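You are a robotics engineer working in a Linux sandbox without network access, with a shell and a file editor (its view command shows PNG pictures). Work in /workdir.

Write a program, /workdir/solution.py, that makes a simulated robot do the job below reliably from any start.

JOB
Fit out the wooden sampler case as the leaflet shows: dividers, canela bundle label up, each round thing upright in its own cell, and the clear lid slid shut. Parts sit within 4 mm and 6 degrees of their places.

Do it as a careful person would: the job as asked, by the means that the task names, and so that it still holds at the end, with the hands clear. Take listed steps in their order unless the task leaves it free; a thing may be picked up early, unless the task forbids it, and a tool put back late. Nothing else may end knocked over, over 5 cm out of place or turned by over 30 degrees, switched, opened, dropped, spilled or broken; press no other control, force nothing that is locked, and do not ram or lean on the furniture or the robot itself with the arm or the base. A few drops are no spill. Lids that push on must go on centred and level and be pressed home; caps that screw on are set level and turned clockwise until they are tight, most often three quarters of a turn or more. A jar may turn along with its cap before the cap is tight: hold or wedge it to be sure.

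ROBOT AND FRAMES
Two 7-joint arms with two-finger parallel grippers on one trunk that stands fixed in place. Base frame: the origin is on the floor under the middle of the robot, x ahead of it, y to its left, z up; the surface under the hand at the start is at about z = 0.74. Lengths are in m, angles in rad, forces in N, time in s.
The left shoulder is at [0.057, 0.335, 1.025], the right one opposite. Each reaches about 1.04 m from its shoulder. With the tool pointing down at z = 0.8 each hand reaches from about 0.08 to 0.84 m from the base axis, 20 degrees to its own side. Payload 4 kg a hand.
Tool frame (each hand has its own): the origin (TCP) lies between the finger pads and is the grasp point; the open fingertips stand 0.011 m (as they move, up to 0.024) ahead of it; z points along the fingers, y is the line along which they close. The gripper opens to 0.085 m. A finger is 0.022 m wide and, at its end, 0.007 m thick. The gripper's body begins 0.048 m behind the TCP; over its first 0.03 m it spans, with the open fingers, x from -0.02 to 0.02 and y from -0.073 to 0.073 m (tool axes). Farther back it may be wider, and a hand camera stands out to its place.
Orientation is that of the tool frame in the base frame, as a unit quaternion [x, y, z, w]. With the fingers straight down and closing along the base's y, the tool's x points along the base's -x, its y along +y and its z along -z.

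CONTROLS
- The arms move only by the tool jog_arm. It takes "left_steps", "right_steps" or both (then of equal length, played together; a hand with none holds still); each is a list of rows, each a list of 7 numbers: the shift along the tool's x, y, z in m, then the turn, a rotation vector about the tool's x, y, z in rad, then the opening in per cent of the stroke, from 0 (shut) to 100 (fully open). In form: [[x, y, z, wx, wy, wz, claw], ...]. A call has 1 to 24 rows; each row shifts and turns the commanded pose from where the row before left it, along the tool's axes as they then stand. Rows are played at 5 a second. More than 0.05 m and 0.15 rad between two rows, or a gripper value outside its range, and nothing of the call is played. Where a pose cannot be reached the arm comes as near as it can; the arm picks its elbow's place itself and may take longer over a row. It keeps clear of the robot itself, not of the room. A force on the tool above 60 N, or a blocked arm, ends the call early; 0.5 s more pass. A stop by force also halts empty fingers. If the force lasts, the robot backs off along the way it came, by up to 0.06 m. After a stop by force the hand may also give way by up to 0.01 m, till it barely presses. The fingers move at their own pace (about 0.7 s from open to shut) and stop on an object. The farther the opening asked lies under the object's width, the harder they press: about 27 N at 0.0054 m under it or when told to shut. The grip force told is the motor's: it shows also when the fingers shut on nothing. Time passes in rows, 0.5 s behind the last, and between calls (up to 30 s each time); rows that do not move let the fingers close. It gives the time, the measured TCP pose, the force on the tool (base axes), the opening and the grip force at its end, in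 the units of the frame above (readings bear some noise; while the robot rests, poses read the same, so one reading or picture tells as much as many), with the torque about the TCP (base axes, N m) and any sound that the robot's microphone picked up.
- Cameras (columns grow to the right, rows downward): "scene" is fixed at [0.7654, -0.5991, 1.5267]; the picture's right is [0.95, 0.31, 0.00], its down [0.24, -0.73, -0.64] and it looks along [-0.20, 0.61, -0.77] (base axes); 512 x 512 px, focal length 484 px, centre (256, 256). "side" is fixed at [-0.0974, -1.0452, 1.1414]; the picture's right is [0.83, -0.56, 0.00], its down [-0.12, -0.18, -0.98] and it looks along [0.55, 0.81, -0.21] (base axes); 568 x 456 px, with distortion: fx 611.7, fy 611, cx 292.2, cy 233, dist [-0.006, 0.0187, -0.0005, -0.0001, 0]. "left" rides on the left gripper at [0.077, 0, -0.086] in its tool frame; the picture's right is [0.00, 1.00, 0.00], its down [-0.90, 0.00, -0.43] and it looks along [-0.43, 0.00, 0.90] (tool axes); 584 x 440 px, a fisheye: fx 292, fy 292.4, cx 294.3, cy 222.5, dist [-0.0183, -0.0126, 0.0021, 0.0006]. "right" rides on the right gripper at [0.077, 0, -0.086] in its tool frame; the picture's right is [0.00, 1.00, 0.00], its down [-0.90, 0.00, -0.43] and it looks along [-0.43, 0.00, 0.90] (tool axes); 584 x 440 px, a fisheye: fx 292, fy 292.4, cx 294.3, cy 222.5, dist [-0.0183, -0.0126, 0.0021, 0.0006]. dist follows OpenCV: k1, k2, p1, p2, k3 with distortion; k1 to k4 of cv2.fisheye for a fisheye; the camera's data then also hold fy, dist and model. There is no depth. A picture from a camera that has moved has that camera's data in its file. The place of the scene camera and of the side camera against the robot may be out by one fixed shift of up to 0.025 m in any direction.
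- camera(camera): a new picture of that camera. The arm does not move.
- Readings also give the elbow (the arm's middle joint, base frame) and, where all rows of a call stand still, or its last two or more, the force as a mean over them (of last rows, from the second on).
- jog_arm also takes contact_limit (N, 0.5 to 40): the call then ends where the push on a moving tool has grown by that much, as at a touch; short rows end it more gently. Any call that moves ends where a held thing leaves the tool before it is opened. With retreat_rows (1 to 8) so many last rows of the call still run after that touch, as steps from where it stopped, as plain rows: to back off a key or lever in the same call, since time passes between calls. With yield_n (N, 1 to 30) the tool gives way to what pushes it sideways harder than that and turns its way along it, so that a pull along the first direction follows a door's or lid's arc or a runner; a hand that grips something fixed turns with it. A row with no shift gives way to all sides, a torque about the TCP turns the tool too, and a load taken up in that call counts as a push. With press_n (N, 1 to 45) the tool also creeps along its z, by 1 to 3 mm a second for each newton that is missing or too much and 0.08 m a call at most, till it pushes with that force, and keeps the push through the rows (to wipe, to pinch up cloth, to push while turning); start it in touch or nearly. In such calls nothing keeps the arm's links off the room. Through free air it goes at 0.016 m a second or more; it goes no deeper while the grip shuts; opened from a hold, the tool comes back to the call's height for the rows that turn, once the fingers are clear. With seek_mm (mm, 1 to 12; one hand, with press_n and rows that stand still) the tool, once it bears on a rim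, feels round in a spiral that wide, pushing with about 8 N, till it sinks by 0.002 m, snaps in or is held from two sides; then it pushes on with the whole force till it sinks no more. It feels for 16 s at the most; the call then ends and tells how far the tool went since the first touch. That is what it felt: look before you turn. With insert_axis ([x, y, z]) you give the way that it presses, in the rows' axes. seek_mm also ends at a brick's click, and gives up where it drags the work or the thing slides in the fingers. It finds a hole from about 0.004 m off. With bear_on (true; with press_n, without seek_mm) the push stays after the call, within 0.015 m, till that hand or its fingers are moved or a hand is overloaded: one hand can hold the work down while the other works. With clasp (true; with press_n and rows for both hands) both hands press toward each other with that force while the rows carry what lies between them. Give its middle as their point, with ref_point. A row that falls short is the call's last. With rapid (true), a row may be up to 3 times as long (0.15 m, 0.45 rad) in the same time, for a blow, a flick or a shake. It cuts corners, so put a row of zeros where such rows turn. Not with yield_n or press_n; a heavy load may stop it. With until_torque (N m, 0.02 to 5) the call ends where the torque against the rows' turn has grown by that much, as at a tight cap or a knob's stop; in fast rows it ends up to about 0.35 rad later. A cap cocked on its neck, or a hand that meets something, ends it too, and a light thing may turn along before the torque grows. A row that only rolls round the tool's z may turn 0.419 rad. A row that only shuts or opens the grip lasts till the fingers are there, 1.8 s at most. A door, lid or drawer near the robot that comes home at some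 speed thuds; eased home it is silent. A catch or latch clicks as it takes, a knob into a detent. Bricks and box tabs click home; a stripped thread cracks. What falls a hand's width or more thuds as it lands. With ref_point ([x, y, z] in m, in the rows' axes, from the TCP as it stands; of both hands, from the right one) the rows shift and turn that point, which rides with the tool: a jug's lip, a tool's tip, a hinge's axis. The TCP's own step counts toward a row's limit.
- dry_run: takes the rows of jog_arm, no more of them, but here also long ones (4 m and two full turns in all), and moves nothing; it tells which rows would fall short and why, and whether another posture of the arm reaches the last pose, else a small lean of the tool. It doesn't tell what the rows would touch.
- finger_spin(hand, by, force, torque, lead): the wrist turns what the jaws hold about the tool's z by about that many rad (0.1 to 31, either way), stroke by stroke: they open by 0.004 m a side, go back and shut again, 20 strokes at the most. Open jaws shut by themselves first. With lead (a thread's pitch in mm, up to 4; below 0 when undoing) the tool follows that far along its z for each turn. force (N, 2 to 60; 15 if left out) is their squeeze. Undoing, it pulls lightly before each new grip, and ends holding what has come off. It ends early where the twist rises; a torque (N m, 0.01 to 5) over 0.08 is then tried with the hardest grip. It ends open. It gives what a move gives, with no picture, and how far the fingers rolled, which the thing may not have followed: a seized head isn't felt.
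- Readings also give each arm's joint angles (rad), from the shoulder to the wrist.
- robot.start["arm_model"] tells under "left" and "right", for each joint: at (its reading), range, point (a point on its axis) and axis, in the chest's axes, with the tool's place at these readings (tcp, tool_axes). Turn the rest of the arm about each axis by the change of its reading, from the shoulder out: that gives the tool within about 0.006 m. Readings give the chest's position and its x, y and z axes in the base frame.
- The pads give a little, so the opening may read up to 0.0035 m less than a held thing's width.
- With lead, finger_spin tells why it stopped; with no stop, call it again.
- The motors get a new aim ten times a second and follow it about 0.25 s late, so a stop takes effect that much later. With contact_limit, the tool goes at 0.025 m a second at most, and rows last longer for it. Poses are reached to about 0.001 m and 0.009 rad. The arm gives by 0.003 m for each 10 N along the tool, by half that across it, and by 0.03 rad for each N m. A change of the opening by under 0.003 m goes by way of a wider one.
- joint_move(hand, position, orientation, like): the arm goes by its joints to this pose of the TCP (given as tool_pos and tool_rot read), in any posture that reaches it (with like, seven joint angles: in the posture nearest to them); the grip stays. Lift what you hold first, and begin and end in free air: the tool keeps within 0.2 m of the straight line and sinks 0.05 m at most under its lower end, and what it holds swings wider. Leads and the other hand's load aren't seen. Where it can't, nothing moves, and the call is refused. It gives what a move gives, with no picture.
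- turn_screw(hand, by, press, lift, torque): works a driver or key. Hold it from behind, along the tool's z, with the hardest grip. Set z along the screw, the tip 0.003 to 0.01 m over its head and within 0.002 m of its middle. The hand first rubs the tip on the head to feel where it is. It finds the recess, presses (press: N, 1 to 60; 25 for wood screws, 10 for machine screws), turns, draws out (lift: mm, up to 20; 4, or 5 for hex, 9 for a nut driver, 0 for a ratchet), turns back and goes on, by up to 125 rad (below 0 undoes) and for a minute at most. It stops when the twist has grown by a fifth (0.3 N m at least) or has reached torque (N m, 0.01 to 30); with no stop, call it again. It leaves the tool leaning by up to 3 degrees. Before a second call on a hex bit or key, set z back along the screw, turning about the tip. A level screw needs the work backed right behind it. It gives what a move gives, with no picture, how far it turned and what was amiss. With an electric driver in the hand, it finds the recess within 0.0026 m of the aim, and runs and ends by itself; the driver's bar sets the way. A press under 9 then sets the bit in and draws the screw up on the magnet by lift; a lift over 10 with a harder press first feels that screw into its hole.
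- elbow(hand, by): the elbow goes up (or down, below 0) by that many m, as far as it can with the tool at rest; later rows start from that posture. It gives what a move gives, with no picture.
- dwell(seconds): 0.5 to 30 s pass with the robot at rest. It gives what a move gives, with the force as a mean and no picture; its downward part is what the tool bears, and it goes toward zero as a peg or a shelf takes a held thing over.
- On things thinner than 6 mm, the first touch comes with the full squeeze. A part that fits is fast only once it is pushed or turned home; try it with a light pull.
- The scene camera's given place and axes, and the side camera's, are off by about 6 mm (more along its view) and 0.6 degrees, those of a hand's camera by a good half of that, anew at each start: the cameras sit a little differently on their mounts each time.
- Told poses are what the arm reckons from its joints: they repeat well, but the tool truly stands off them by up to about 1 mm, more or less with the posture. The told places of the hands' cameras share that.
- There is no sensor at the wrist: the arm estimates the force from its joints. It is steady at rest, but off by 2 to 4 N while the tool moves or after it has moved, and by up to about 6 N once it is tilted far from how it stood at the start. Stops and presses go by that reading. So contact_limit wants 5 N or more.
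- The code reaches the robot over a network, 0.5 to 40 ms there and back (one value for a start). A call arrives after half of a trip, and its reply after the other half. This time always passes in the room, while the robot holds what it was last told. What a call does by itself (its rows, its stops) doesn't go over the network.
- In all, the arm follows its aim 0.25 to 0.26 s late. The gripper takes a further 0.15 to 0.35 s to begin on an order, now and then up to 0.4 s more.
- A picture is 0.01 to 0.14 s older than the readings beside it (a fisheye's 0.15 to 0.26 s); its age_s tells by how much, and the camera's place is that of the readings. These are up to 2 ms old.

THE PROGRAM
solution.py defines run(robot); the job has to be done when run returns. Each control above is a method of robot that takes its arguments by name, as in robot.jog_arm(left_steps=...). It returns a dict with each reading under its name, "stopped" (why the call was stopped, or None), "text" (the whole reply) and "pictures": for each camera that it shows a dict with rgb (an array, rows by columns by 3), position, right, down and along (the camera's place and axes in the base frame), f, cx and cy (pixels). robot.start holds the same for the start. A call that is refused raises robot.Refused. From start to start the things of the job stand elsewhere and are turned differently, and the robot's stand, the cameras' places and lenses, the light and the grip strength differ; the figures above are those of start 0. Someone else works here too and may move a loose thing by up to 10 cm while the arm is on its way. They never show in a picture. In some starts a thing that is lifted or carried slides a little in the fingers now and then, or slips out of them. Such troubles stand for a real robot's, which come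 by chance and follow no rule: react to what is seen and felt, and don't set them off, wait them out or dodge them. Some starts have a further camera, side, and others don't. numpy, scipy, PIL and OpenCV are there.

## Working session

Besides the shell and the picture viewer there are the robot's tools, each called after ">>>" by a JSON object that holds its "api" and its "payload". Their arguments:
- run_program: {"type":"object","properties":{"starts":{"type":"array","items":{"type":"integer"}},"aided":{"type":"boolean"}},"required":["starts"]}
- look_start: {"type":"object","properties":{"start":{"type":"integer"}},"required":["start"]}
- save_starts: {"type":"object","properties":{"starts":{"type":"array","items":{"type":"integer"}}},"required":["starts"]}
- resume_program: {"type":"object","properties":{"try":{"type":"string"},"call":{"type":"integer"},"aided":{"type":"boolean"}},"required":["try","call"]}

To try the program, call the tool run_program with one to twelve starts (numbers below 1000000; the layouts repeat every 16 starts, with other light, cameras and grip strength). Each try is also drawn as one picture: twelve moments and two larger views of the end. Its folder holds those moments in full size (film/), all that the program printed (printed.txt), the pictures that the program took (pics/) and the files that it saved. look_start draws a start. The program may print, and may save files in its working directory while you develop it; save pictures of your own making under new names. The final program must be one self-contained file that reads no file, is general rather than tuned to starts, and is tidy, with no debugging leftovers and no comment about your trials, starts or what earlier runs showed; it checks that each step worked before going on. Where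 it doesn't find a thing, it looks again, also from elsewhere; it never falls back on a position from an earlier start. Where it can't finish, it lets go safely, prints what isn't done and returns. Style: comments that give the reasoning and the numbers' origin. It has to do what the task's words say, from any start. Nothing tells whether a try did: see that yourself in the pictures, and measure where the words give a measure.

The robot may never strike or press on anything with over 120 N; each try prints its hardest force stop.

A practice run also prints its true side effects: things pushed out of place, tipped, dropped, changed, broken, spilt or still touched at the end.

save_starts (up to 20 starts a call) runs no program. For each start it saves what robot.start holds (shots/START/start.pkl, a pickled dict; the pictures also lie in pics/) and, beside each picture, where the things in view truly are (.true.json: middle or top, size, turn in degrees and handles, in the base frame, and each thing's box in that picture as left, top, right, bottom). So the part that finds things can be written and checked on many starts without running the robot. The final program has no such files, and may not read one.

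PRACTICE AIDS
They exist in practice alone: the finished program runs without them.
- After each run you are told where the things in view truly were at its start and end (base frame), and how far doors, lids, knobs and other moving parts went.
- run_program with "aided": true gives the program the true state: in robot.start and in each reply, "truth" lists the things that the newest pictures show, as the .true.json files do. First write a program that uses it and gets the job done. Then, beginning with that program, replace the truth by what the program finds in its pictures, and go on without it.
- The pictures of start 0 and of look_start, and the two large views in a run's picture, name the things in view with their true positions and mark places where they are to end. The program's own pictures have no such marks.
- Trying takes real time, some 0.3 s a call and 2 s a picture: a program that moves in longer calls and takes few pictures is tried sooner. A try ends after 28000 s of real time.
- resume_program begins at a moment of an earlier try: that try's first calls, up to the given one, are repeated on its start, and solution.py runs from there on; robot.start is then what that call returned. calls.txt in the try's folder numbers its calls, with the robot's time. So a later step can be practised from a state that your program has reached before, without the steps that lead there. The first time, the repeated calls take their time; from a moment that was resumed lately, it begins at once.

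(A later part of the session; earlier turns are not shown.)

View /tmp/m_scene0.png

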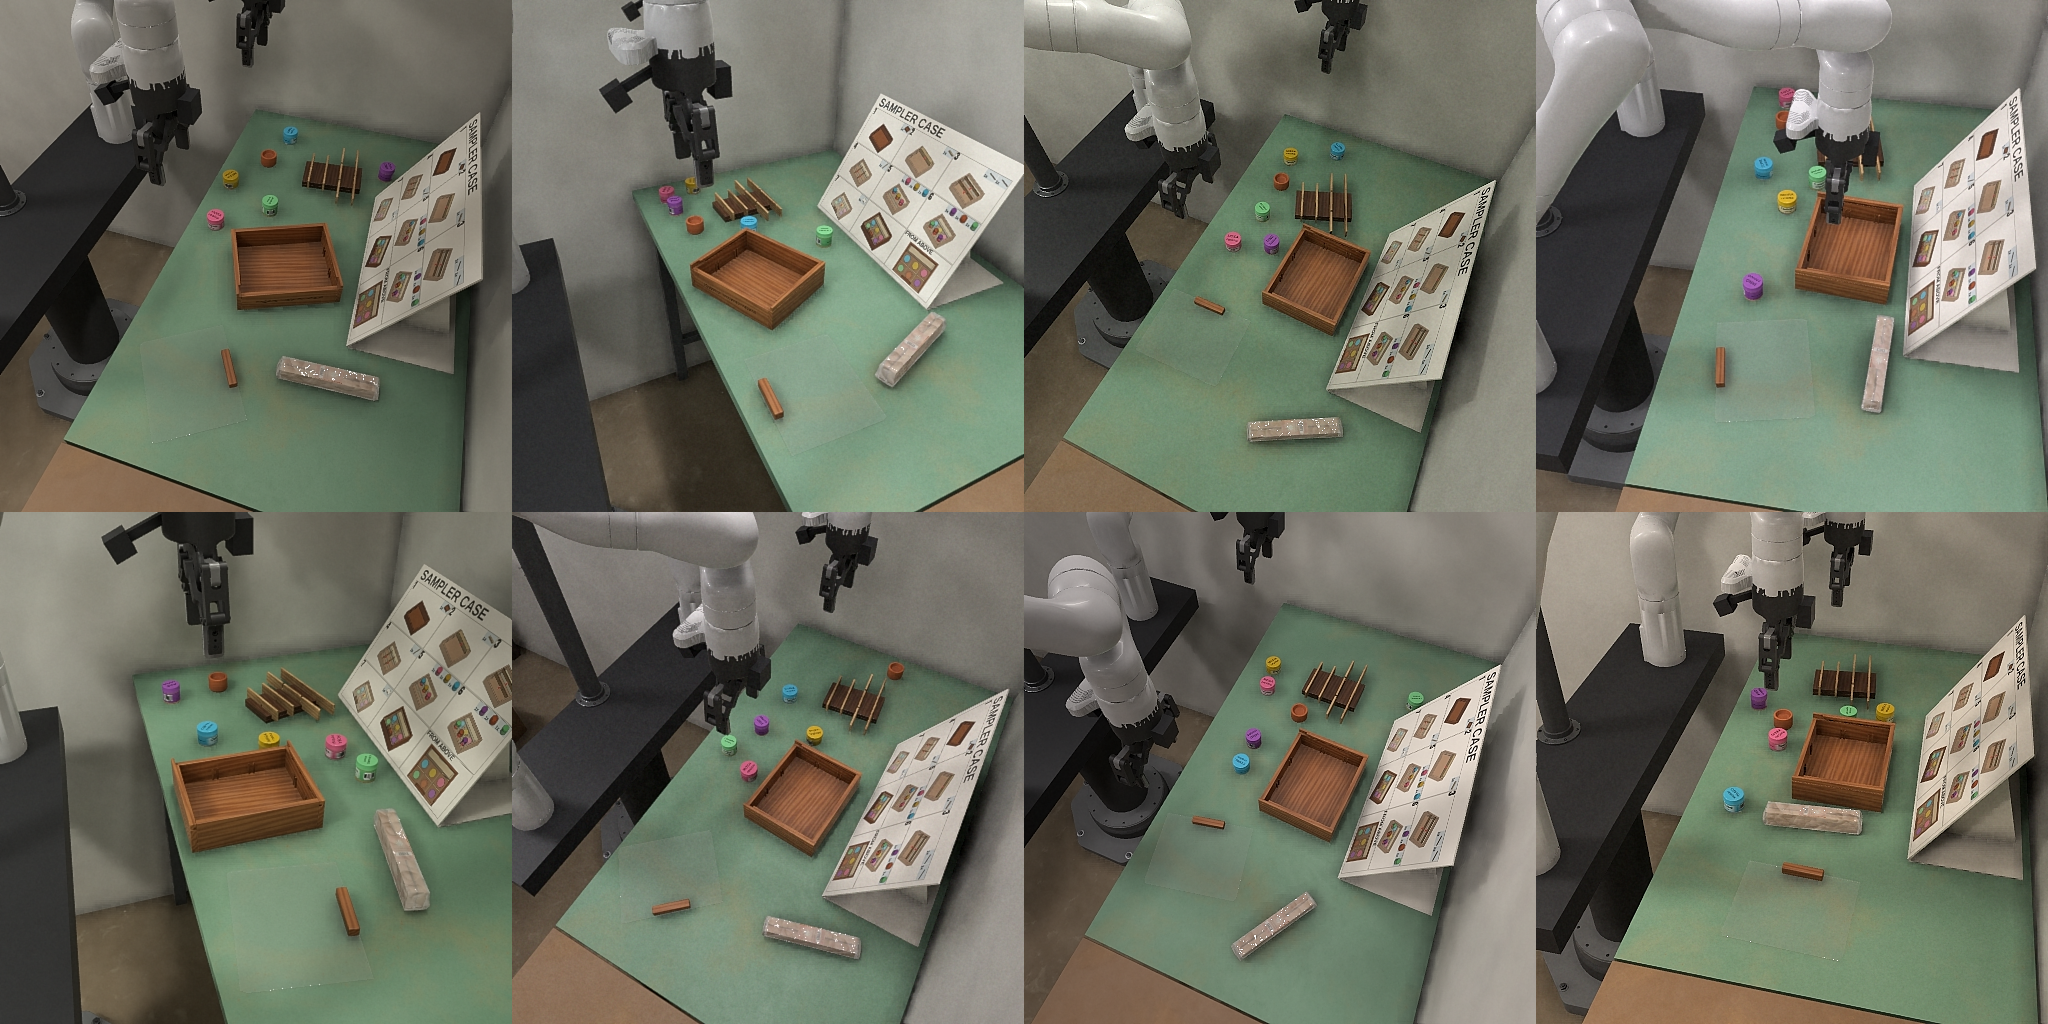

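View /tmp/m_scene1.png

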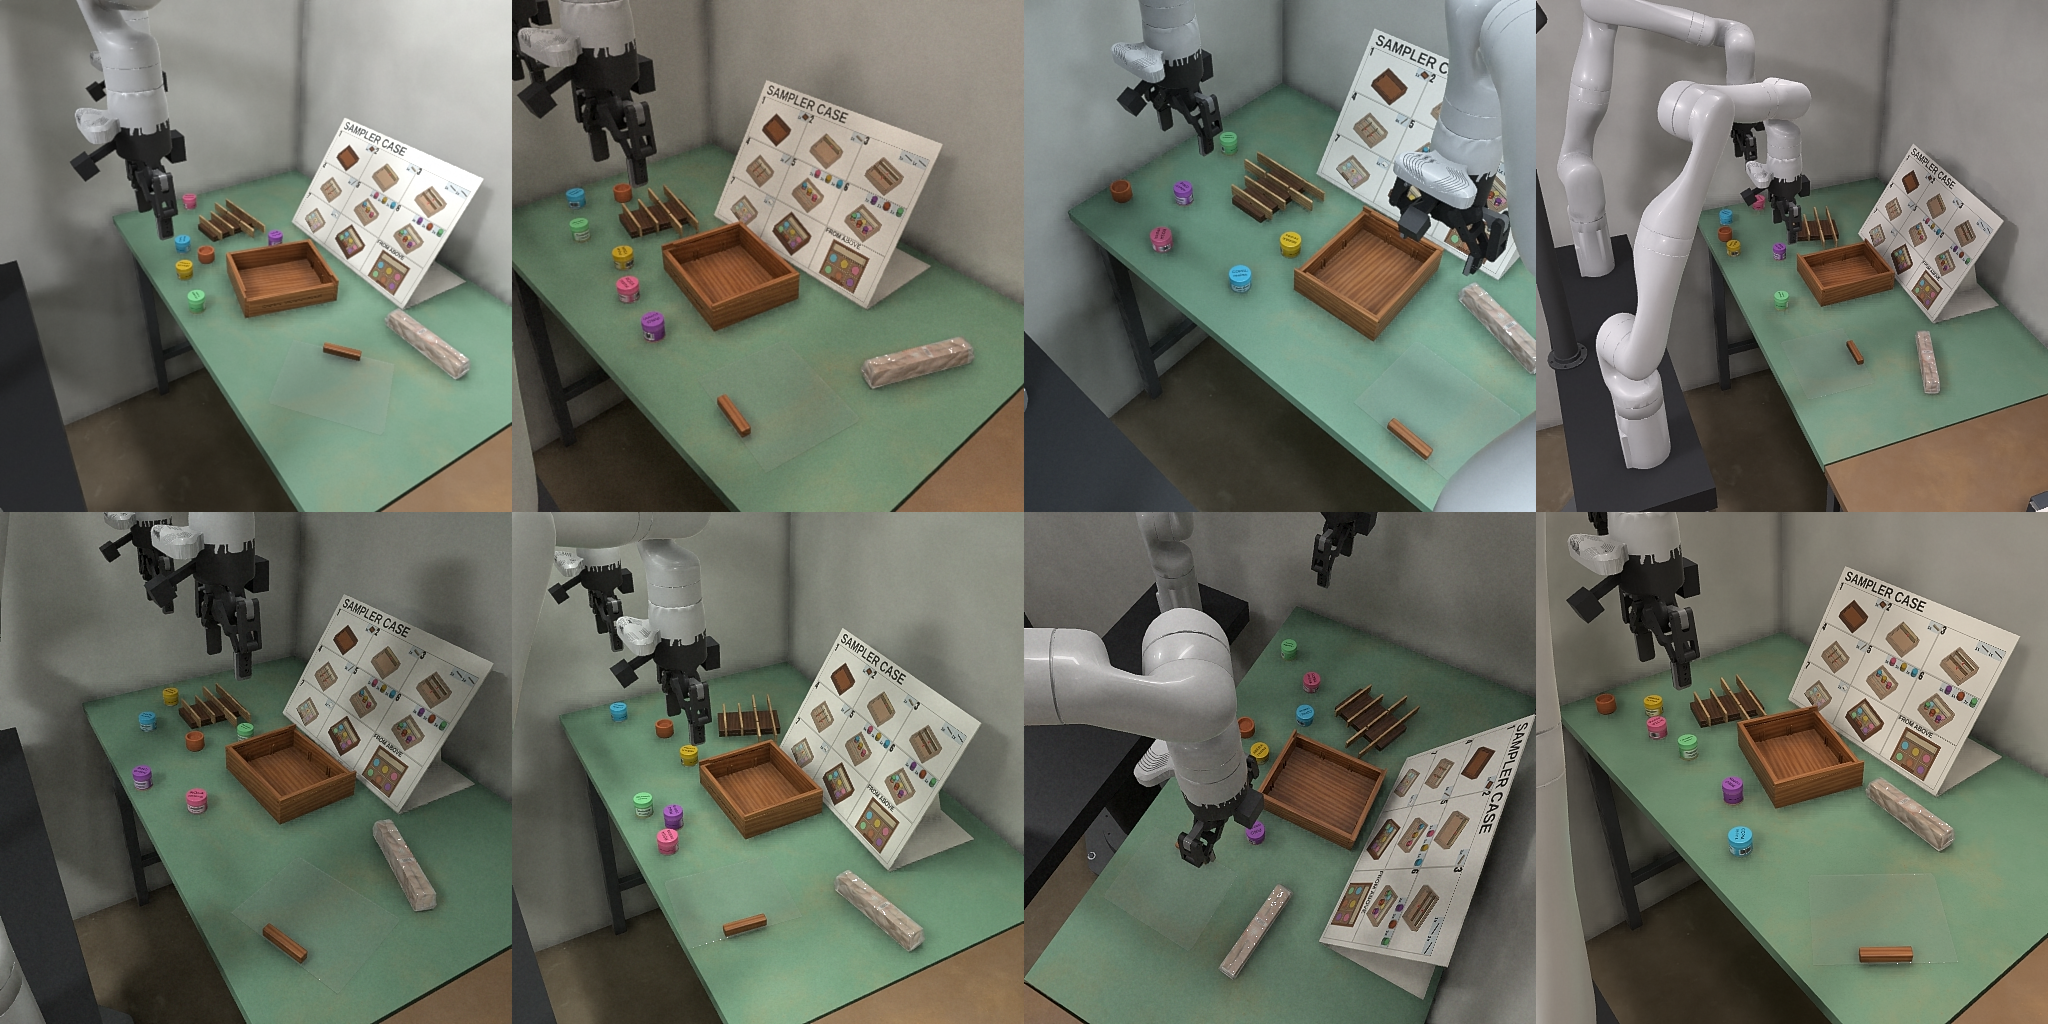

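View /tmp/m_right0.png

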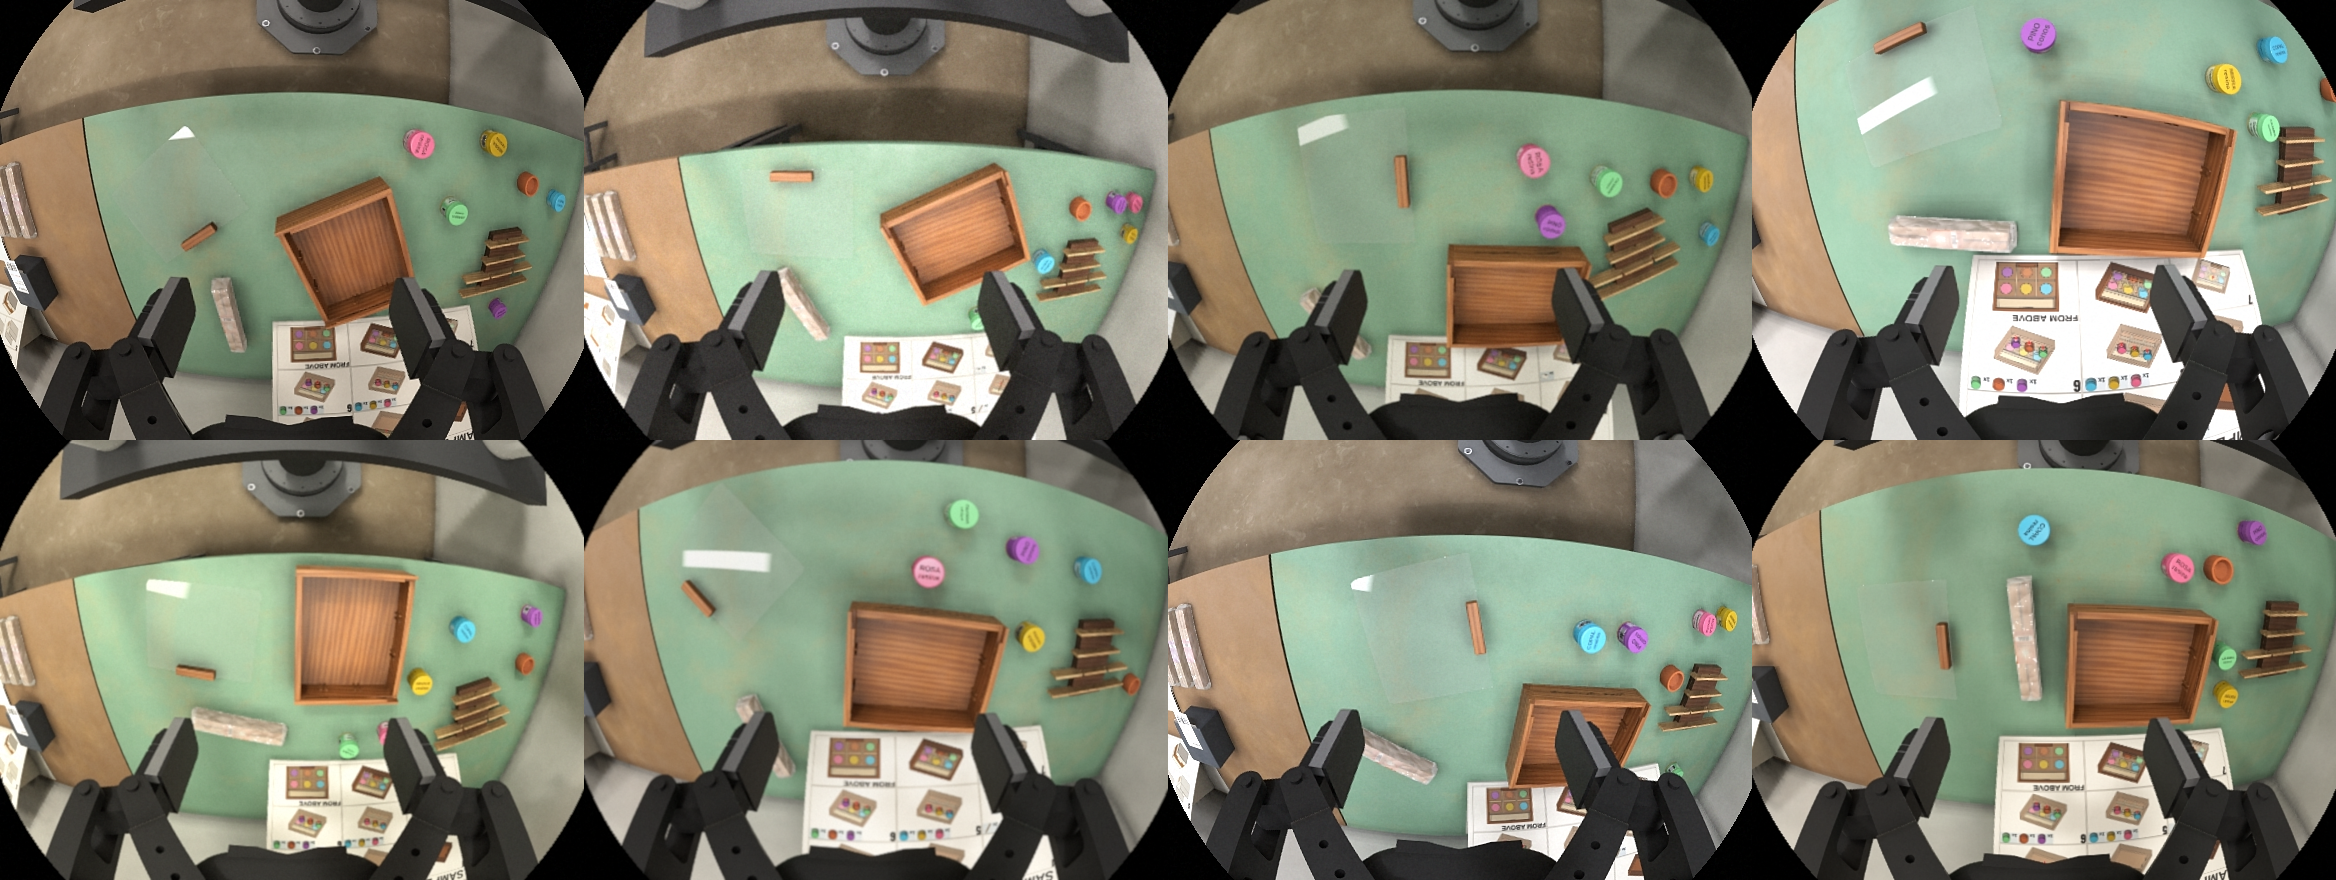

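```bash
mkdir -p /workdir/dev; cd /workdir; cat > dev/base0.py <<'EOF'
import numpy as np, cv2, time, pickle
from scipy.spatial.transform import Rotation as Rot

def down(yaw, tilt=0.0):
    """tool down; yaw=0: tool x along -base x. tilt>0 leans tool z forward (toward -tool x)."""
    R = Rot.from_euler('z', yaw).as_matrix() @ np.diag([-1., 1., -1.])
    return R @ Rot.from_euler('y', -tilt).as_matrix()

class Bot:
    def __init__(s, robot):
        s.r = robot; s.last = robot.start; s.n = 0; s.log=[]
    def pose(s, h):
        return np.array(s.last[h+'_tool_pos']), Rot.from_quat(s.last[h+'_tool_rot']).as_matrix()
    def go(s, h, p, R, claw, step=0.045, **kw):
        p0, R0 = s.pose(h)
        rv = Rot.from_matrix(R0.T @ R).as_rotvec()
        n = int(max(1, np.ceil(np.linalg.norm(np.array(p)-p0)/step), np.ceil(np.linalg.norm(rv)/0.14)))
        rows = []
        for i in range(n):
            Ri = R0 @ Rot.from_rotvec(rv*i/n).as_matrix()
            rows.append([float(v) for v in [*(Ri.T @ (np.array(p)-p0)/n), *(rv/n), claw]])
        for k in range(0, n, 24):
            s.last = s.r.jog_arm(**{h+'_steps': rows[k:k+24]}, **kw)
            if s.last['stopped']: print('STOP', s.last['stopped']); break
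        p1,R1=s.pose(h)
        print(h,'go err',np.round((p1-p)*1000,1),np.round(Rot.from_matrix(R1.T@R).as_rotvec(),4),'t',s.last['t'], s.last[h+'_joint angles'], list(s.last['pictures']))
        return s.last
    def snap(s, cam, name):
        r = s.r.camera(camera=cam)
        pic = r['pictures'][cam]
        pickle.dump((pic, {k:v for k,v in r.items() if k!='pictures'}), open(f'{name}.pkl','wb'))
        cv2.imwrite(f'{name}.png', pic['rgb'][:,:,::-1])
        return pic
    def look(s, h, target, dist, yaw, tilt, claw=100):
        R = down(yaw, tilt)
        along = R @ np.array([-0.4314,0,0.9022])
        cam = np.array(target) - along*dist
        p = cam - R @ np.array([0.077,0,-0.086])
        return s.go(h, p, R, claw)
EOF
cat dev/base0.py > solution.py; cat >> solution.py <<'EOF'

def run(robot):
    b = Bot(robot)
    T = {t['name']: t for t in robot.start['truth']}
    print(robot.start['truth'])
    lf = np.array([0.768,0.01,0.873])
    up = np.array([0.193,0,0.265]); up/=np.linalg.norm(up)
    b.go('left', [0.40,0.45,1.05], down(0), 100)
    print(b.last['text'])
    b.look('right', lf-0.05*up, 0.33, 0, 0.45); b.snap('right','leaf_all')
    for i,(a,c) in enumerate([(0.06,0.13),(0.06,0),(0.06,-0.13),(-0.03,-0.13),(-0.03,0),(-0.03,0.13),(-0.11,0.13),(-0.11,0),(-0.11,-0.13)]):
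        b.look('right', lf+(a-0.02)*up+np.array([0,c,0]), 0.17, 0, 0.4); b.snap('right',f'leaf{i}')
    c = np.array(T['wooden sampler case']['centre'])
    b.go('right',[0.5,0,1.0],down(0),100)
    b.go('right',c+[0.05,0,0.10],down(0,-0.2),100); b.snap('right','case0')
    b.go('right',c+[0.0,0,0.08],down(0),100); b.snap('right','case1')
    b.go('right',c+[-0.02,0.04,0.06],down(np.pi/2,0.2),100); b.snap('right','case2')
    b.go('right',c+[-0.02,0.0,0.1],down(0),100)
    b.go('right',c+[-0.02,-0.04,0.06],down(-np.pi/2,0.2),100); b.snap('right','case3')
    b.go('right',c+[-0.02,-0.04,0.15],down(0),100)
    c = np.array(T['canela bar bundle']['centre'])
    b.go('right',c+[-0.02,-0.02,0.12],down(0),100)
    b.go('right',c+[0.0,-0.02,0.05],down(0),100); b.snap('right','bundle0')
    c = np.array(T['clear sliding lid']['centre'])
    b.go('right',c+[0.03,0,0.10],down(0),100); b.snap('right','lid0')
    b.go('right',c+[-0.05,0,0.04],down(0),100); b.snap('right','lid1')
    b.go('right',c+[0,0,0.3],down(0),100)
    c = np.array(T['divider holder']['centre'])
    b.go('left',c+[0,0,0.15],down(0),100); b.snap('left','div0')
    b.go('left',c+[0,0,0.05],down(0.19),100); b.snap('left','div1')
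    b.go('left',c+[-0.02,0,0.06],down(0.19,0.5),100); b.snap('left','div2')
    b.go('left',c+[0.03,0,0.05],down(0.19,0.4),100); b.snap('left','div3')
    b.go('left',[0.43,0.16,0.84],down(0,0),100); b.snap('left','tin0')
    b.go('left',[0.38,0.41,0.84],down(0,0),100); b.snap('left','tin1')
EOF
```

```text
(no output)
```

>>> {"api": "run_program", "payload": {"starts": [3], "aided": true}}

```text
start 3: the program ran to its end; ended at 54 s after 52 calls; force stops 0; side effects: none; picture: runs/002_start3/film.png
truly, at the start (base frame, m): wooden sampler case middle [0.559, 0.012, 0.768], turned -94.0 degrees; plain long divider middle [0.581, 0.311, 0.76], turned -79.0 degrees; slotted long divider middle [0.546, 0.304, 0.76], turned -79.0 degrees; short divider middle [0.51, 0.297, 0.76], turned -79.0 degrees; short divider middle [0.475, 0.291, 0.76], turned -79.0 degrees; copal resin tin middle [0.357, 0.209, 0.756], turned 117.0 degrees; mirra resin tin middle [0.421, 0.119, 0.756], turned 14.0 degrees; rosa resin tin middle [0.366, 0.456, 0.756], turned 43.0 degrees; champa cone tub middle [0.472, 0.196, 0.758], turned 32.0 degrees; clay cone burner middle [0.374, 0.373, 0.755], turned 104.0 degrees; pino cone tub middle [0.396, -0.106, 0.758], turned 157.0 degrees; canela bar bundle middle [0.631, -0.226, 0.757], turned 177.0 degrees; clear sliding lid middle [0.443, -0.259, 0.749], turned -78.0 degrees; leaflet middle [0.768, 0.01, 0.873], turned -90.0 degrees; divider holder middle [0.528, 0.301, 0.748], turned -79.0 degrees
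truly, at the end (base frame, m): wooden sampler case middle [0.559, 0.012, 0.768], turned -94.0 degrees; plain long divider middle [0.581, 0.311, 0.76], turned -79.0 degrees; slotted long divider middle [0.546, 0.304, 0.76], turned -79.0 degrees; short divider middle [0.51, 0.297, 0.76], turned -79.0 degrees; short divider middle [0.475, 0.291, 0.76], turned -79.0 degrees; copal resin tin middle [0.357, 0.209, 0.756], turned 117.0 degrees; mirra resin tin middle [0.421, 0.119, 0.756], turned 14.0 degrees; rosa resin tin middle [0.366, 0.456, 0.756], turned 43.0 degrees; champa cone tub middle [0.472, 0.196, 0.758], turned 32.0 degrees; clay cone burner middle [0.374, 0.373, 0.755], turned 104.0 degrees; pino cone tub middle [0.396, -0.106, 0.758], turned 157.0 degrees; canela bar bundle middle [0.631, -0.226, 0.757], turned 177.0 degrees; clear sliding lid middle [0.443, -0.259, 0.749], turned -78.0 degrees; divider holder middle [0.528, 0.301, 0.748], turned -79.0 degrees
[]
right go err [ 0.4 -0.3 -0.2] [ 0.     -0.0013  0.    ] t 13.8 [0.695, 1.262, -0.246, 0.232, 0.51, 1.363, 2.374] []
right go err [ 0.1  1.3 -0.7] [-0.0004  0.0007 -0.002 ] t 15.7 [0.7, 1.131, -0.215, 0.745, 0.55, 1.035, 2.145] []
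right go err [-1.4  0.1  0.2] [ 0.0035  0.0026 -0.0028] t 16.8 [0.517, 0.909, -0.185, 1.241, 0.565, 0.737, 2.161] []
right go err [1.4 0.2 1.5] [-0.0008 -0.0013  0.0063] t 17.9 [0.279, 0.794, -0.216, 1.501, 0.606, 0.562, 2.274] []
right go err [ 0.2  0.4 -2.2] [-0.006  0.    -0.004] t 20.4 [0.428, 0.658, -0.436, 1.138, 0.269, 1.403, 2.309] []
right go err [-0.   0.6  0.9] [ 0.0078 -0.0063  0.0028] t 21.8 [0.429, 1.192, -0.414, 0.454, 0.258, 1.695, 2.532] []
right go err [ 0.8 -0.2 -0.1] [-0.006  0.006  0.   ] t 23.2 [0.426, 0.911, -0.384, 1.141, 0.34, 1.148, 2.33] []
right go err [ 3.6 -6.9  2.5] [-0.0294 -0.0199 -0.265 ] t 26.5 [0.079, 1.487, -1.756, 1.297, 1.532, 1.593, 3.058] []
right go err [-0.5  0.5  1.1] [-0.006  0.     0.   ] t 29.0 [0.14, 1.367, -1.681, 1.173, 1.424, 1.758, 1.805] []
right go err [-0.4  0.1 -1. ] [-0.0055  0.004   0.002 ] t 31.9 [0.178, 1.319, -1.417, 1.157, 1.326, 1.733, 0.265] []
right go err [-0.6 -0.7  0.5] [0.004 0.004 0.   ] t 34.9 [0.04, 1.241, -1.644, 1.222, 1.286, 1.744, 1.843] []
right go err [0.8 1.1 0.2] [0.004 0.004 0.   ] t 37.4 [-0.396, 1.326, -1.667, 1.314, 1.358, 1.717, 2.196] []
right go err [-0.2 -1.4  0.1] [-0.006 -0.006  0.002] t 39.2 [-0.377, 1.429, -1.595, 1.286, 1.442, 1.642, 2.229] []
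right go err [-0.5  1.5 -0.9] [ 0.002  0.002 -0.002] t 41.3 [-0.572, 1.332, -1.716, 1.864, 1.3, 1.635, 1.824] []
right go err [-0.3  0.   0. ] [ 0.002  0.002 -0.002] t 42.6 [-0.6, 1.391, -1.641, 2.171, 1.386, 1.525, 1.569] []
right go err [0.5 0.1 0.1] [ 0.    -0.004  0.002] t 44.5 [-0.644, 0.895, -1.838, 1.588, 0.873, 1.77, 2.033] []
left go err [1.4 7.9 2.5] [-0.008  0.004  0.018] t 46.2 [0.663, 0.7, 1.031, 1.679, -0.661, 1.148, -2.608] []
left go err [-0.4 -0.3  0.8] [-0.0042  0.0016  0.0004] t 47.6 [0.628, 0.866, 0.939, 1.785, -0.859, 0.955, -2.648] []
left go err [0.6 0.3 0.4] [-0.0014 -0.0046 -0.0036] t 49.6 [0.845, 0.735, 0.949, 2.33, -2.012, 0.443, -1.571] []
left go err [ 0.2 -0.4  0. ] [0.0003 0.0046 0.0022] t 50.8 [0.644, 0.728, 0.735, 2.089, -1.421, 0.335, -2.136] []
left go err [ 0.1  0.5 -0.2] [0.006 0.01  0.002] t 52.5 [1.147, 0.738, 1.1, 1.97, -0.817, 0.955, -2.779] []
left go err [-0.3 -0.1 -1.3] [-0.012 -0.006 -0.002] t 54.2 [0.508, 0.585, 1.077, 2.203, -0.756, 0.805, -2.065] []
```

```bash
cd /workdir/runs/002_start3; ls . pics film; cat printed.txt | cut -c1-1500 | head -40; cat calls.txt | head -20; cat > /workdir/dev/mont.py <<'EOF'
import sys
from PIL import Image
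out=sys.argv[1]; cols=int(sys.argv[2]); sc=float(sys.argv[3])
ims=[Image.open(f).convert('RGB') for f in sys.argv[4:]]
ims=[im.resize((int(im.width*sc),int(im.height*sc)),Image.LANCZOS) for im in ims]
w=max(i.width for i in ims);h=max(i.height for i in ims)
M=Image.new('RGB',(w*cols,h*((len(ims)+cols-1)//cols)))
for i,im in enumerate(ims): M.paste(im,((i%cols)*w,(i//cols)*h))
M.save(out)
EOF
python3 -c "
from PIL import Image
for n in ['leaf_all']+['leaf%d'%i for i in range(9)]:
    Image.open(n+'.png').rotate(180).save('/tmp/r_'+n+'.png')
"; python3 /workdir/dev/mont.py /tmp/a.png 3 1 /tmp/r_leaf[0-8].png
```

```text
.:
bundle0.pkl
bundle0.png
calls.txt
case0.pkl
case0.png
case1.pkl
case1.png
case2.pkl
case2.png
case3.pkl
case3.png
div0.pkl
div0.png
div1.pkl
div1.png
div2.pkl
div2.png
div3.pkl
div3.png
film
film.png
leaf0.pkl
leaf0.png
leaf1.pkl
leaf1.png
leaf2.pkl
leaf2.png
leaf3.pkl
leaf3.png
leaf4.pkl
leaf4.png
leaf5.pkl
leaf5.png
leaf6.pkl
leaf6.png
leaf7.pkl
leaf7.png
leaf8.pkl
leaf8.png
leaf_all.pkl
leaf_all.png
lid0.pkl
lid0.png
lid1.pkl
lid1.png
pics
printed.txt
solution.py
tin0.pkl
tin0.png
tin1.pkl
tin1.png

film:
00_0s.png
01_7s.png
02_12s.png
03_18s.png
04_23s.png
05_29s.png
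06_29s.png
07_35s.png
08_41s.png
09_48s.png
10_54s.png
11_54s.png

pics:
000_left.json
000_left.png
000_right.json
000_right.png
000_scene.json
000_scene.png
000_side.json
000_side.png
003_right.json
003_right.png
005_right.json
005_right.png
008_right.json
008_right.png
010_right.json
010_right.png
012_right.json
012_right.png
015_right.json
015_right.png
017_right.json
017_right.png
019_right.json
019_right.png
021_right.json
021_right.png
024_right.json
024_right.png
027_right.json
027_right.png
030_right.json
030_right.png
032_right.json
032_right.png
036_right.json
036_right.png
041_right.json
041_right.png
044_right.json
044_right.png
046_right.json
046_right.png
049_left.json
049_left.png
052_left.json
052_left.png
054_left.json
054_left.png
056_left.json
056_left.png
058_left.json
058_left.png
061_left.json
061_left.png
[{'name': 'wooden sampler case', 'centre': [0.559, 0.012, 0.768], 'size': [0.204, 0.168, 0.056], 'yaw': -94.0, 'tilt': 0, 'foot_top_z': [0.74, 0.796]}, {'name': 'plain long divider', 'centre': [0.581, 0.311, 0.76], 'size': [0.185, 0.004, 0.024], 'yaw': -79.0, 'tilt': 0, 'foot_top_z': [0.748, 0.772]}, {'name': 'slotted long divider', 'centre': [0.546, 0.304, 0.76], 'size': [0.185, 0.004, 0.024], 'yaw': -79.0, 'tilt': 0, 'foot_top_z': [0.748, 0.772]}, {'name': 'short divider', 'centre': [0.51, 0.297, 0.76], 'size': [0.109, 0.004, 0.024], 'yaw': -79.0, 'tilt': 0, 'foot_top_z': [0.748, 0.772]}, {'name': 'short divider', 'centre': [0.475, 0.291, 0.76], 'size': [0.109, 0.004, 0.024], 'yaw': -79.0, 'tilt': 0, 'foot_top_z': [0.748, 0.772]}, {'name': 'copal resin tin', 'centre': [0.357, 0.209, 0.756], 'size': [0.038, 0.038, 0.033], 'yaw': 117.0, 'tilt': 0, 'foot_top_z': [0.74, 0.773]}, {'name': 'mirra resin tin', 'centre': [0.421, 0.119, 0.756], 'size': [0.038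, 0.038, 0.033], 'yaw': 14.0, 'tilt': 0, 'foot_top_z': [0.74, 0.773]}, {'name': 'rosa resin tin', 'centre': [0.366, 0.456, 0.756], 'size': [0.038, 0.038, 0.033], 'yaw': 43.0, 'tilt': 0, 'foot_top_z': [0.74, 0.773]}, {'name': 'champa cone tub', 'centre': [0.472, 0.196, 0.758], 'size': [0.036, 0.036, 0.037], 'yaw': 32.0, 'tilt': 0, 'foot_top_z': [0.74, 0.777]}, {'name': 'clay cone burner', 'centre': [0.374, 0.373, 0.755], 'size': [0.04, 0.04, 0.03], 'yaw': 104.0, 'tilt': 0, 'foot_top_z': [0.74, 0.77]}, {'name': 'pino cone tub', 'ce
left go err [ 3.6 -8.1 -0.2] [ 0.006 -0.002 -0.024] t 1.2 [0.707, 0.265, 1.304, 1.726, -0.258, 1.349, -2.473] []
t: 1.2
left_tool_pos: [0.4036, 0.4419, 1.0498]
left_tool_rot: [0.012, 1.0, 0.003, -0.001]
left_ft_force: [6.7, -15.6, 0.8]
left_moment: [0.7, 0.33, -0.36]
left_opening: 0.0833
left_grip_force: 0.0
left_joint angles: [0.707, 0.265, 1.304, 1.726, -0.258, 1.349, -2.473]
left_elbow: [0.155, 0.2619, 1.4289]
right_tool_pos: [0.5358, -0.0943, 0.9966]
right_tool_rot: [0.0, 1.0, 0.001, 0.001]
right_ft_force: [0.1, 0.9, -0.3]
right_moment: [-0.09, 0.07, 0.02]
right_opening: 0.0853
right_grip_force: 0.1
right_joint angles: [0.188, 0.618, -0.501, 1.23, 0.288, 1.36, 2.471]
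right_elbow: [0.2978, -0.2909, 1.37]
left joints allow a turn about the tool's z of: [5.76, -1.396]
chest position: [0.0002, -0.0006, 1.0249]
chest axes: [[1.0, 0.0, -0.0002], [0.0, 1.0, 0.0005], [0.0002, -0.0005, 1.0]]
right go err [ 0.2  0.  -0.2] [-0.0043  0.0016 -0.0011] t 2.6 [0.51, 0.595, -0.354, 1.344, 0.627, 0.984, 2.073] []
right go err [-42.6 -29.9   5.9] [ 0.0039  0.0148 -0.0008] t 4.7 [0.675, 1.237, -0.342, 0.04, 0.593, 1.538, 2.485] []
right go err [-0.1  0.  -0.1] [ 0.0039 -0.0013 -0.0008] t 6.7 [0.466, 1.066, -0.284, 0.447, 0.471, 1.311, 2.532] []
right go err [-0.1  0.5 -0. ] [ 0.002  -0.0032 -0.0004] t 8.7 [0.218, 0.871, -0.328, 0.874, 0.45, 1.079, 2.609] []
right go err [ 0.7 -1.1  0.6] [-0.0039  0.0026  0.0008] t 10.3 [0.23, 0.799, -0.281, 1.258, 0.515, 0.784, 2.442] []
right go err [-0.1 -0.9  0.7] [0.0008 0.0007 0.0039] t 12.2 [0.459, 0.937, -0.264, 0.963, 0.527, 0.969, 2.325] []
right go err [ 0.4 -0.3 -0.2] [ 0.     -0.0013  0.    ] t 13.8 [0.695, 1.262, -0.246, 0.232, 0.51, 1.363, 2.374] []
right go err [ 0.1  1.3 -0.7] [-0.0004  0.0007 -0.002 ] t 15.7 [0.7, 1.131, -0.215, 0.745, 0.55, 1.035, 2.145] []
right go err [-1.4  0.1  0.2] [ 0.0035  0.0026 -0.0028] t 16.8 [0.517, 0.909, -0.185, 1.241, 0.565, 0.737, 2.161] []
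right go err [1.4 0.2 1.5] [-0.0008 -0.0013  0.0063] t 17.9 [0.279, 0.794, -0.216, 1.501, 0.606, 0.562, 2.274] []
right go err [ 0.2  0.4 -2.2] [-0.006  0.    -0.004] t 20.4 [0.428, 0.658, -0.436, 1.138, 0.269, 1.403, 2.309] []
right go err [-0.   0.6  0.9] [ 0.0078 -0.0063  0.0028] t 21.8 [0.429, 1.192, -0.414, 0.454, 0.258, 1.695, 2.532] []
right go err [ 0.8 -0.2 -0.1] [-0.006  0.006  0.   ] t 23.2 [0.426, 0.911, -0.384, 1.141, 0.34, 1.148, 2.33] []
right go err [ 3.6 -6.9  2.5] [-0.0294 -0.0199 -0.265 ] t 26.5 [0.079, 1.487, -1.756, 1.297, 1.532, 1.593, 3.058] []
right go err [-0.5  0.5  1.1] [-0.006  0.     0.   ] t 29.0 [0.14, 1.367, -1.681, 1.173, 1.424, 1.758, 1.805] []
right go err [-0.4  0.1 -1. ] [-0.0055  0.004   0.002 ] t 31.9 [0.178, 1.319, -1.417, 1.157, 1.326, 1.733, 0.265] []
right go err [-0.6 -0.7  0.5] [0.004 0.004 0.   ] t 34.9 [0.04, 1.241, -1.644, 1.222, 1.286, 1.744, 1.843] []
right go err [0.8 1.1 0.2] [0.004 0.004 0.   ] t 37.4 [-0.396, 1.326, -1.667, 1.314, 1.358, 1.717, 2.196] []
1 1.2 s jog_arm
2 2.6 s jog_arm
3 2.6 s camera
4 4.7 s jog_arm
5 4.7 s camera
6 6.7 s jog_arm
7 6.7 s camera
8 8.7 s jog_arm
9 8.7 s camera
10 10.3 s jog_arm
11 10.4 s camera
12 12.2 s jog_arm
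13 12.2 s camera
14 13.8 s jog_arm
15 13.8 s camera
16 15.7 s jog_arm
17 15.7 s camera
18 16.8 s jog_arm
19 16.8 s camera
20 17.9 s jog_arm
```

View /tmp/a.png

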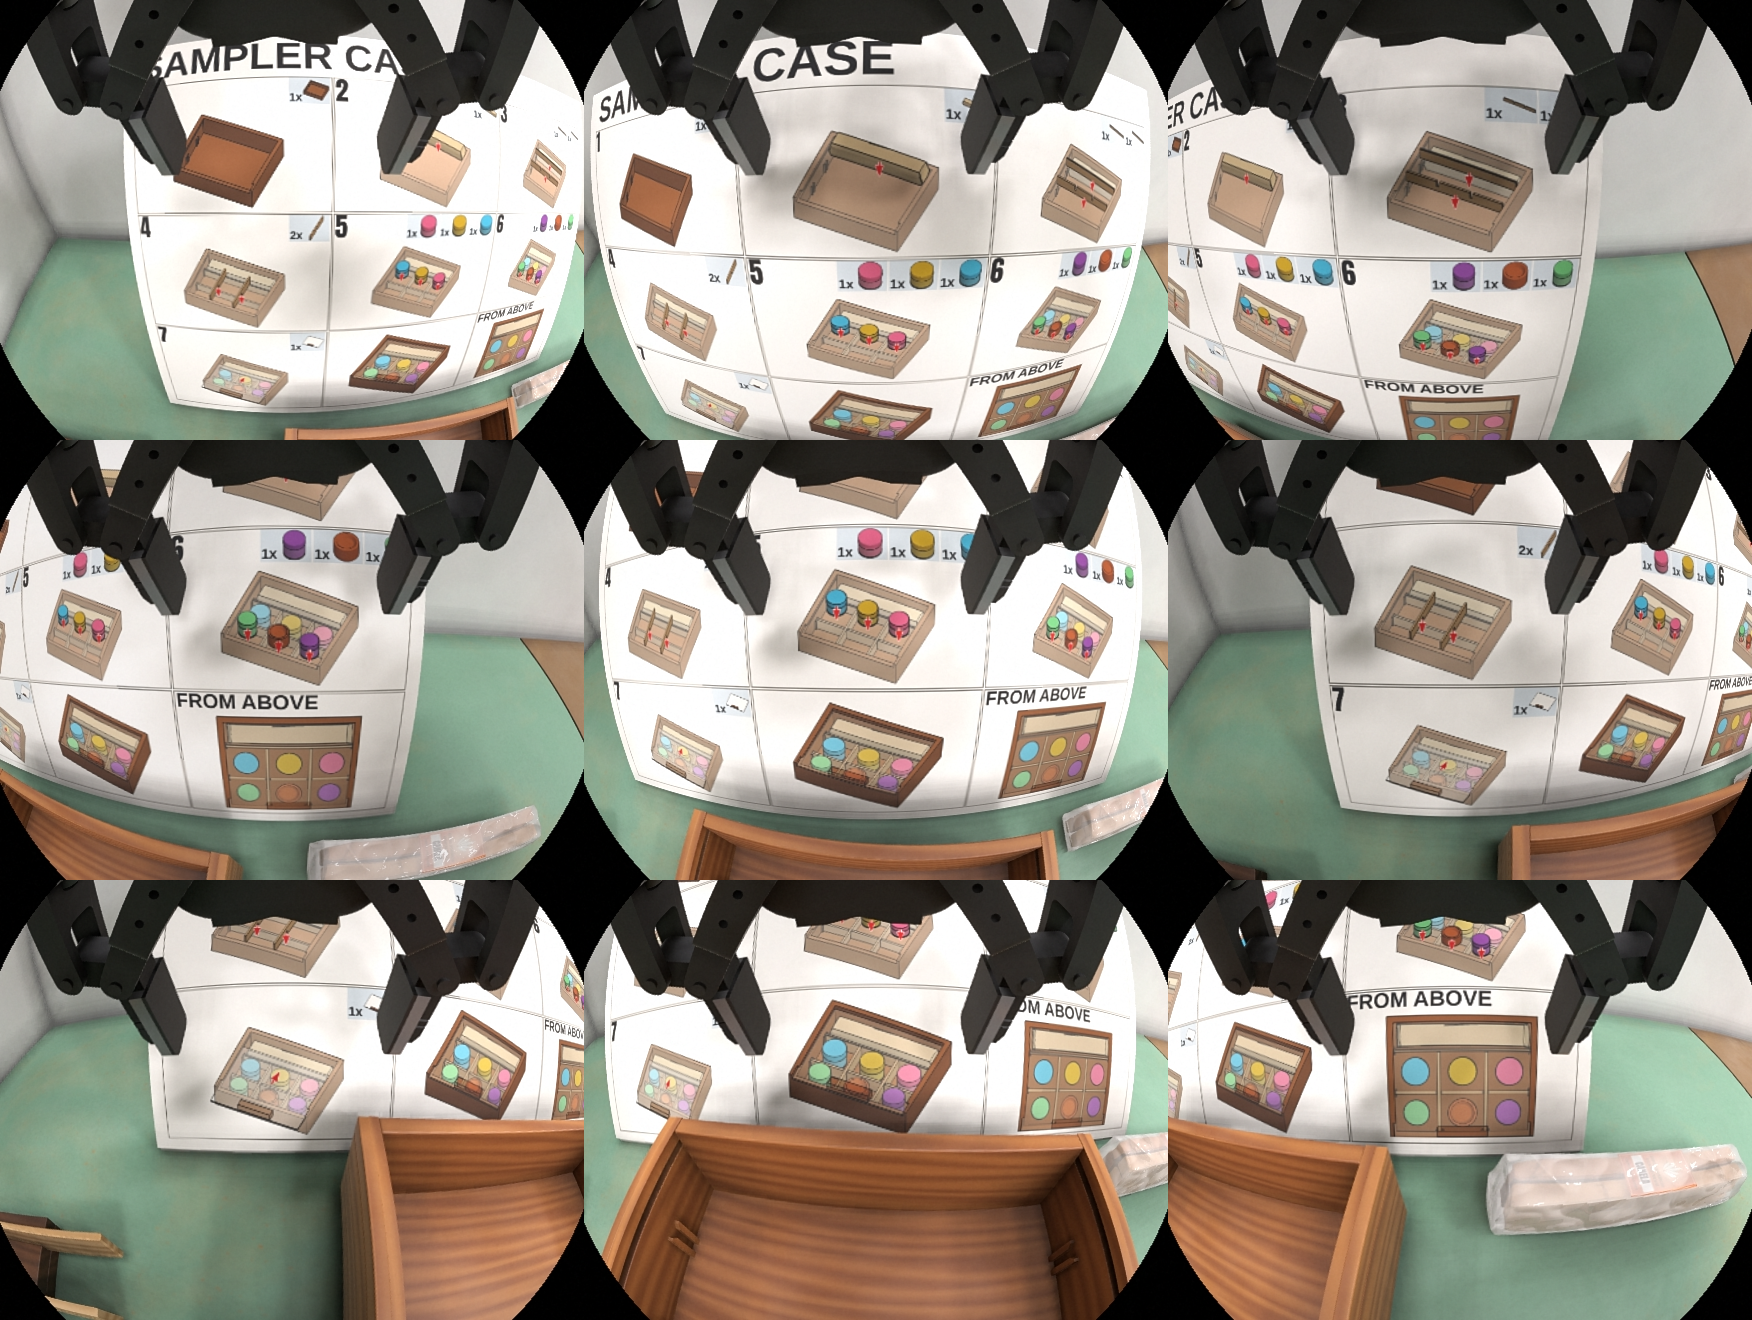

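```bash
cd /workdir/runs/002_start3; python3 /workdir/dev/mont.py /tmp/a.png 2 1.5 case[0-3].png;  python3 /workdir/dev/mont.py /tmp/b.png 2 1.5 div[0-3].png; python3 /workdir/dev/mont.py /tmp/c.png 3 1.1 bundle0.png lid0.png lid1.png tin0.png tin1.png; python3 -c "
from PIL import Image
M=Image.new('RGB',(1800,1200))
for i,(n,b) in enumerate([(1,(190,110,370,260)),(2,(200,110,380,260)),(5,(185,110,365,260)),(6,(190,120,370,270)),(7,(190,110,370,260)),(8,(205,120,385,270))]):
    M.paste(Image.open(f'/tmp/r_leaf{n}.png').crop(b).resize((600,500),Image.LANCZOS),((i%3)*600,(i//3)*500))
M.crop((0,0,1800,1000)).save('/tmp/d.png')"
```

```text
(no output)
```

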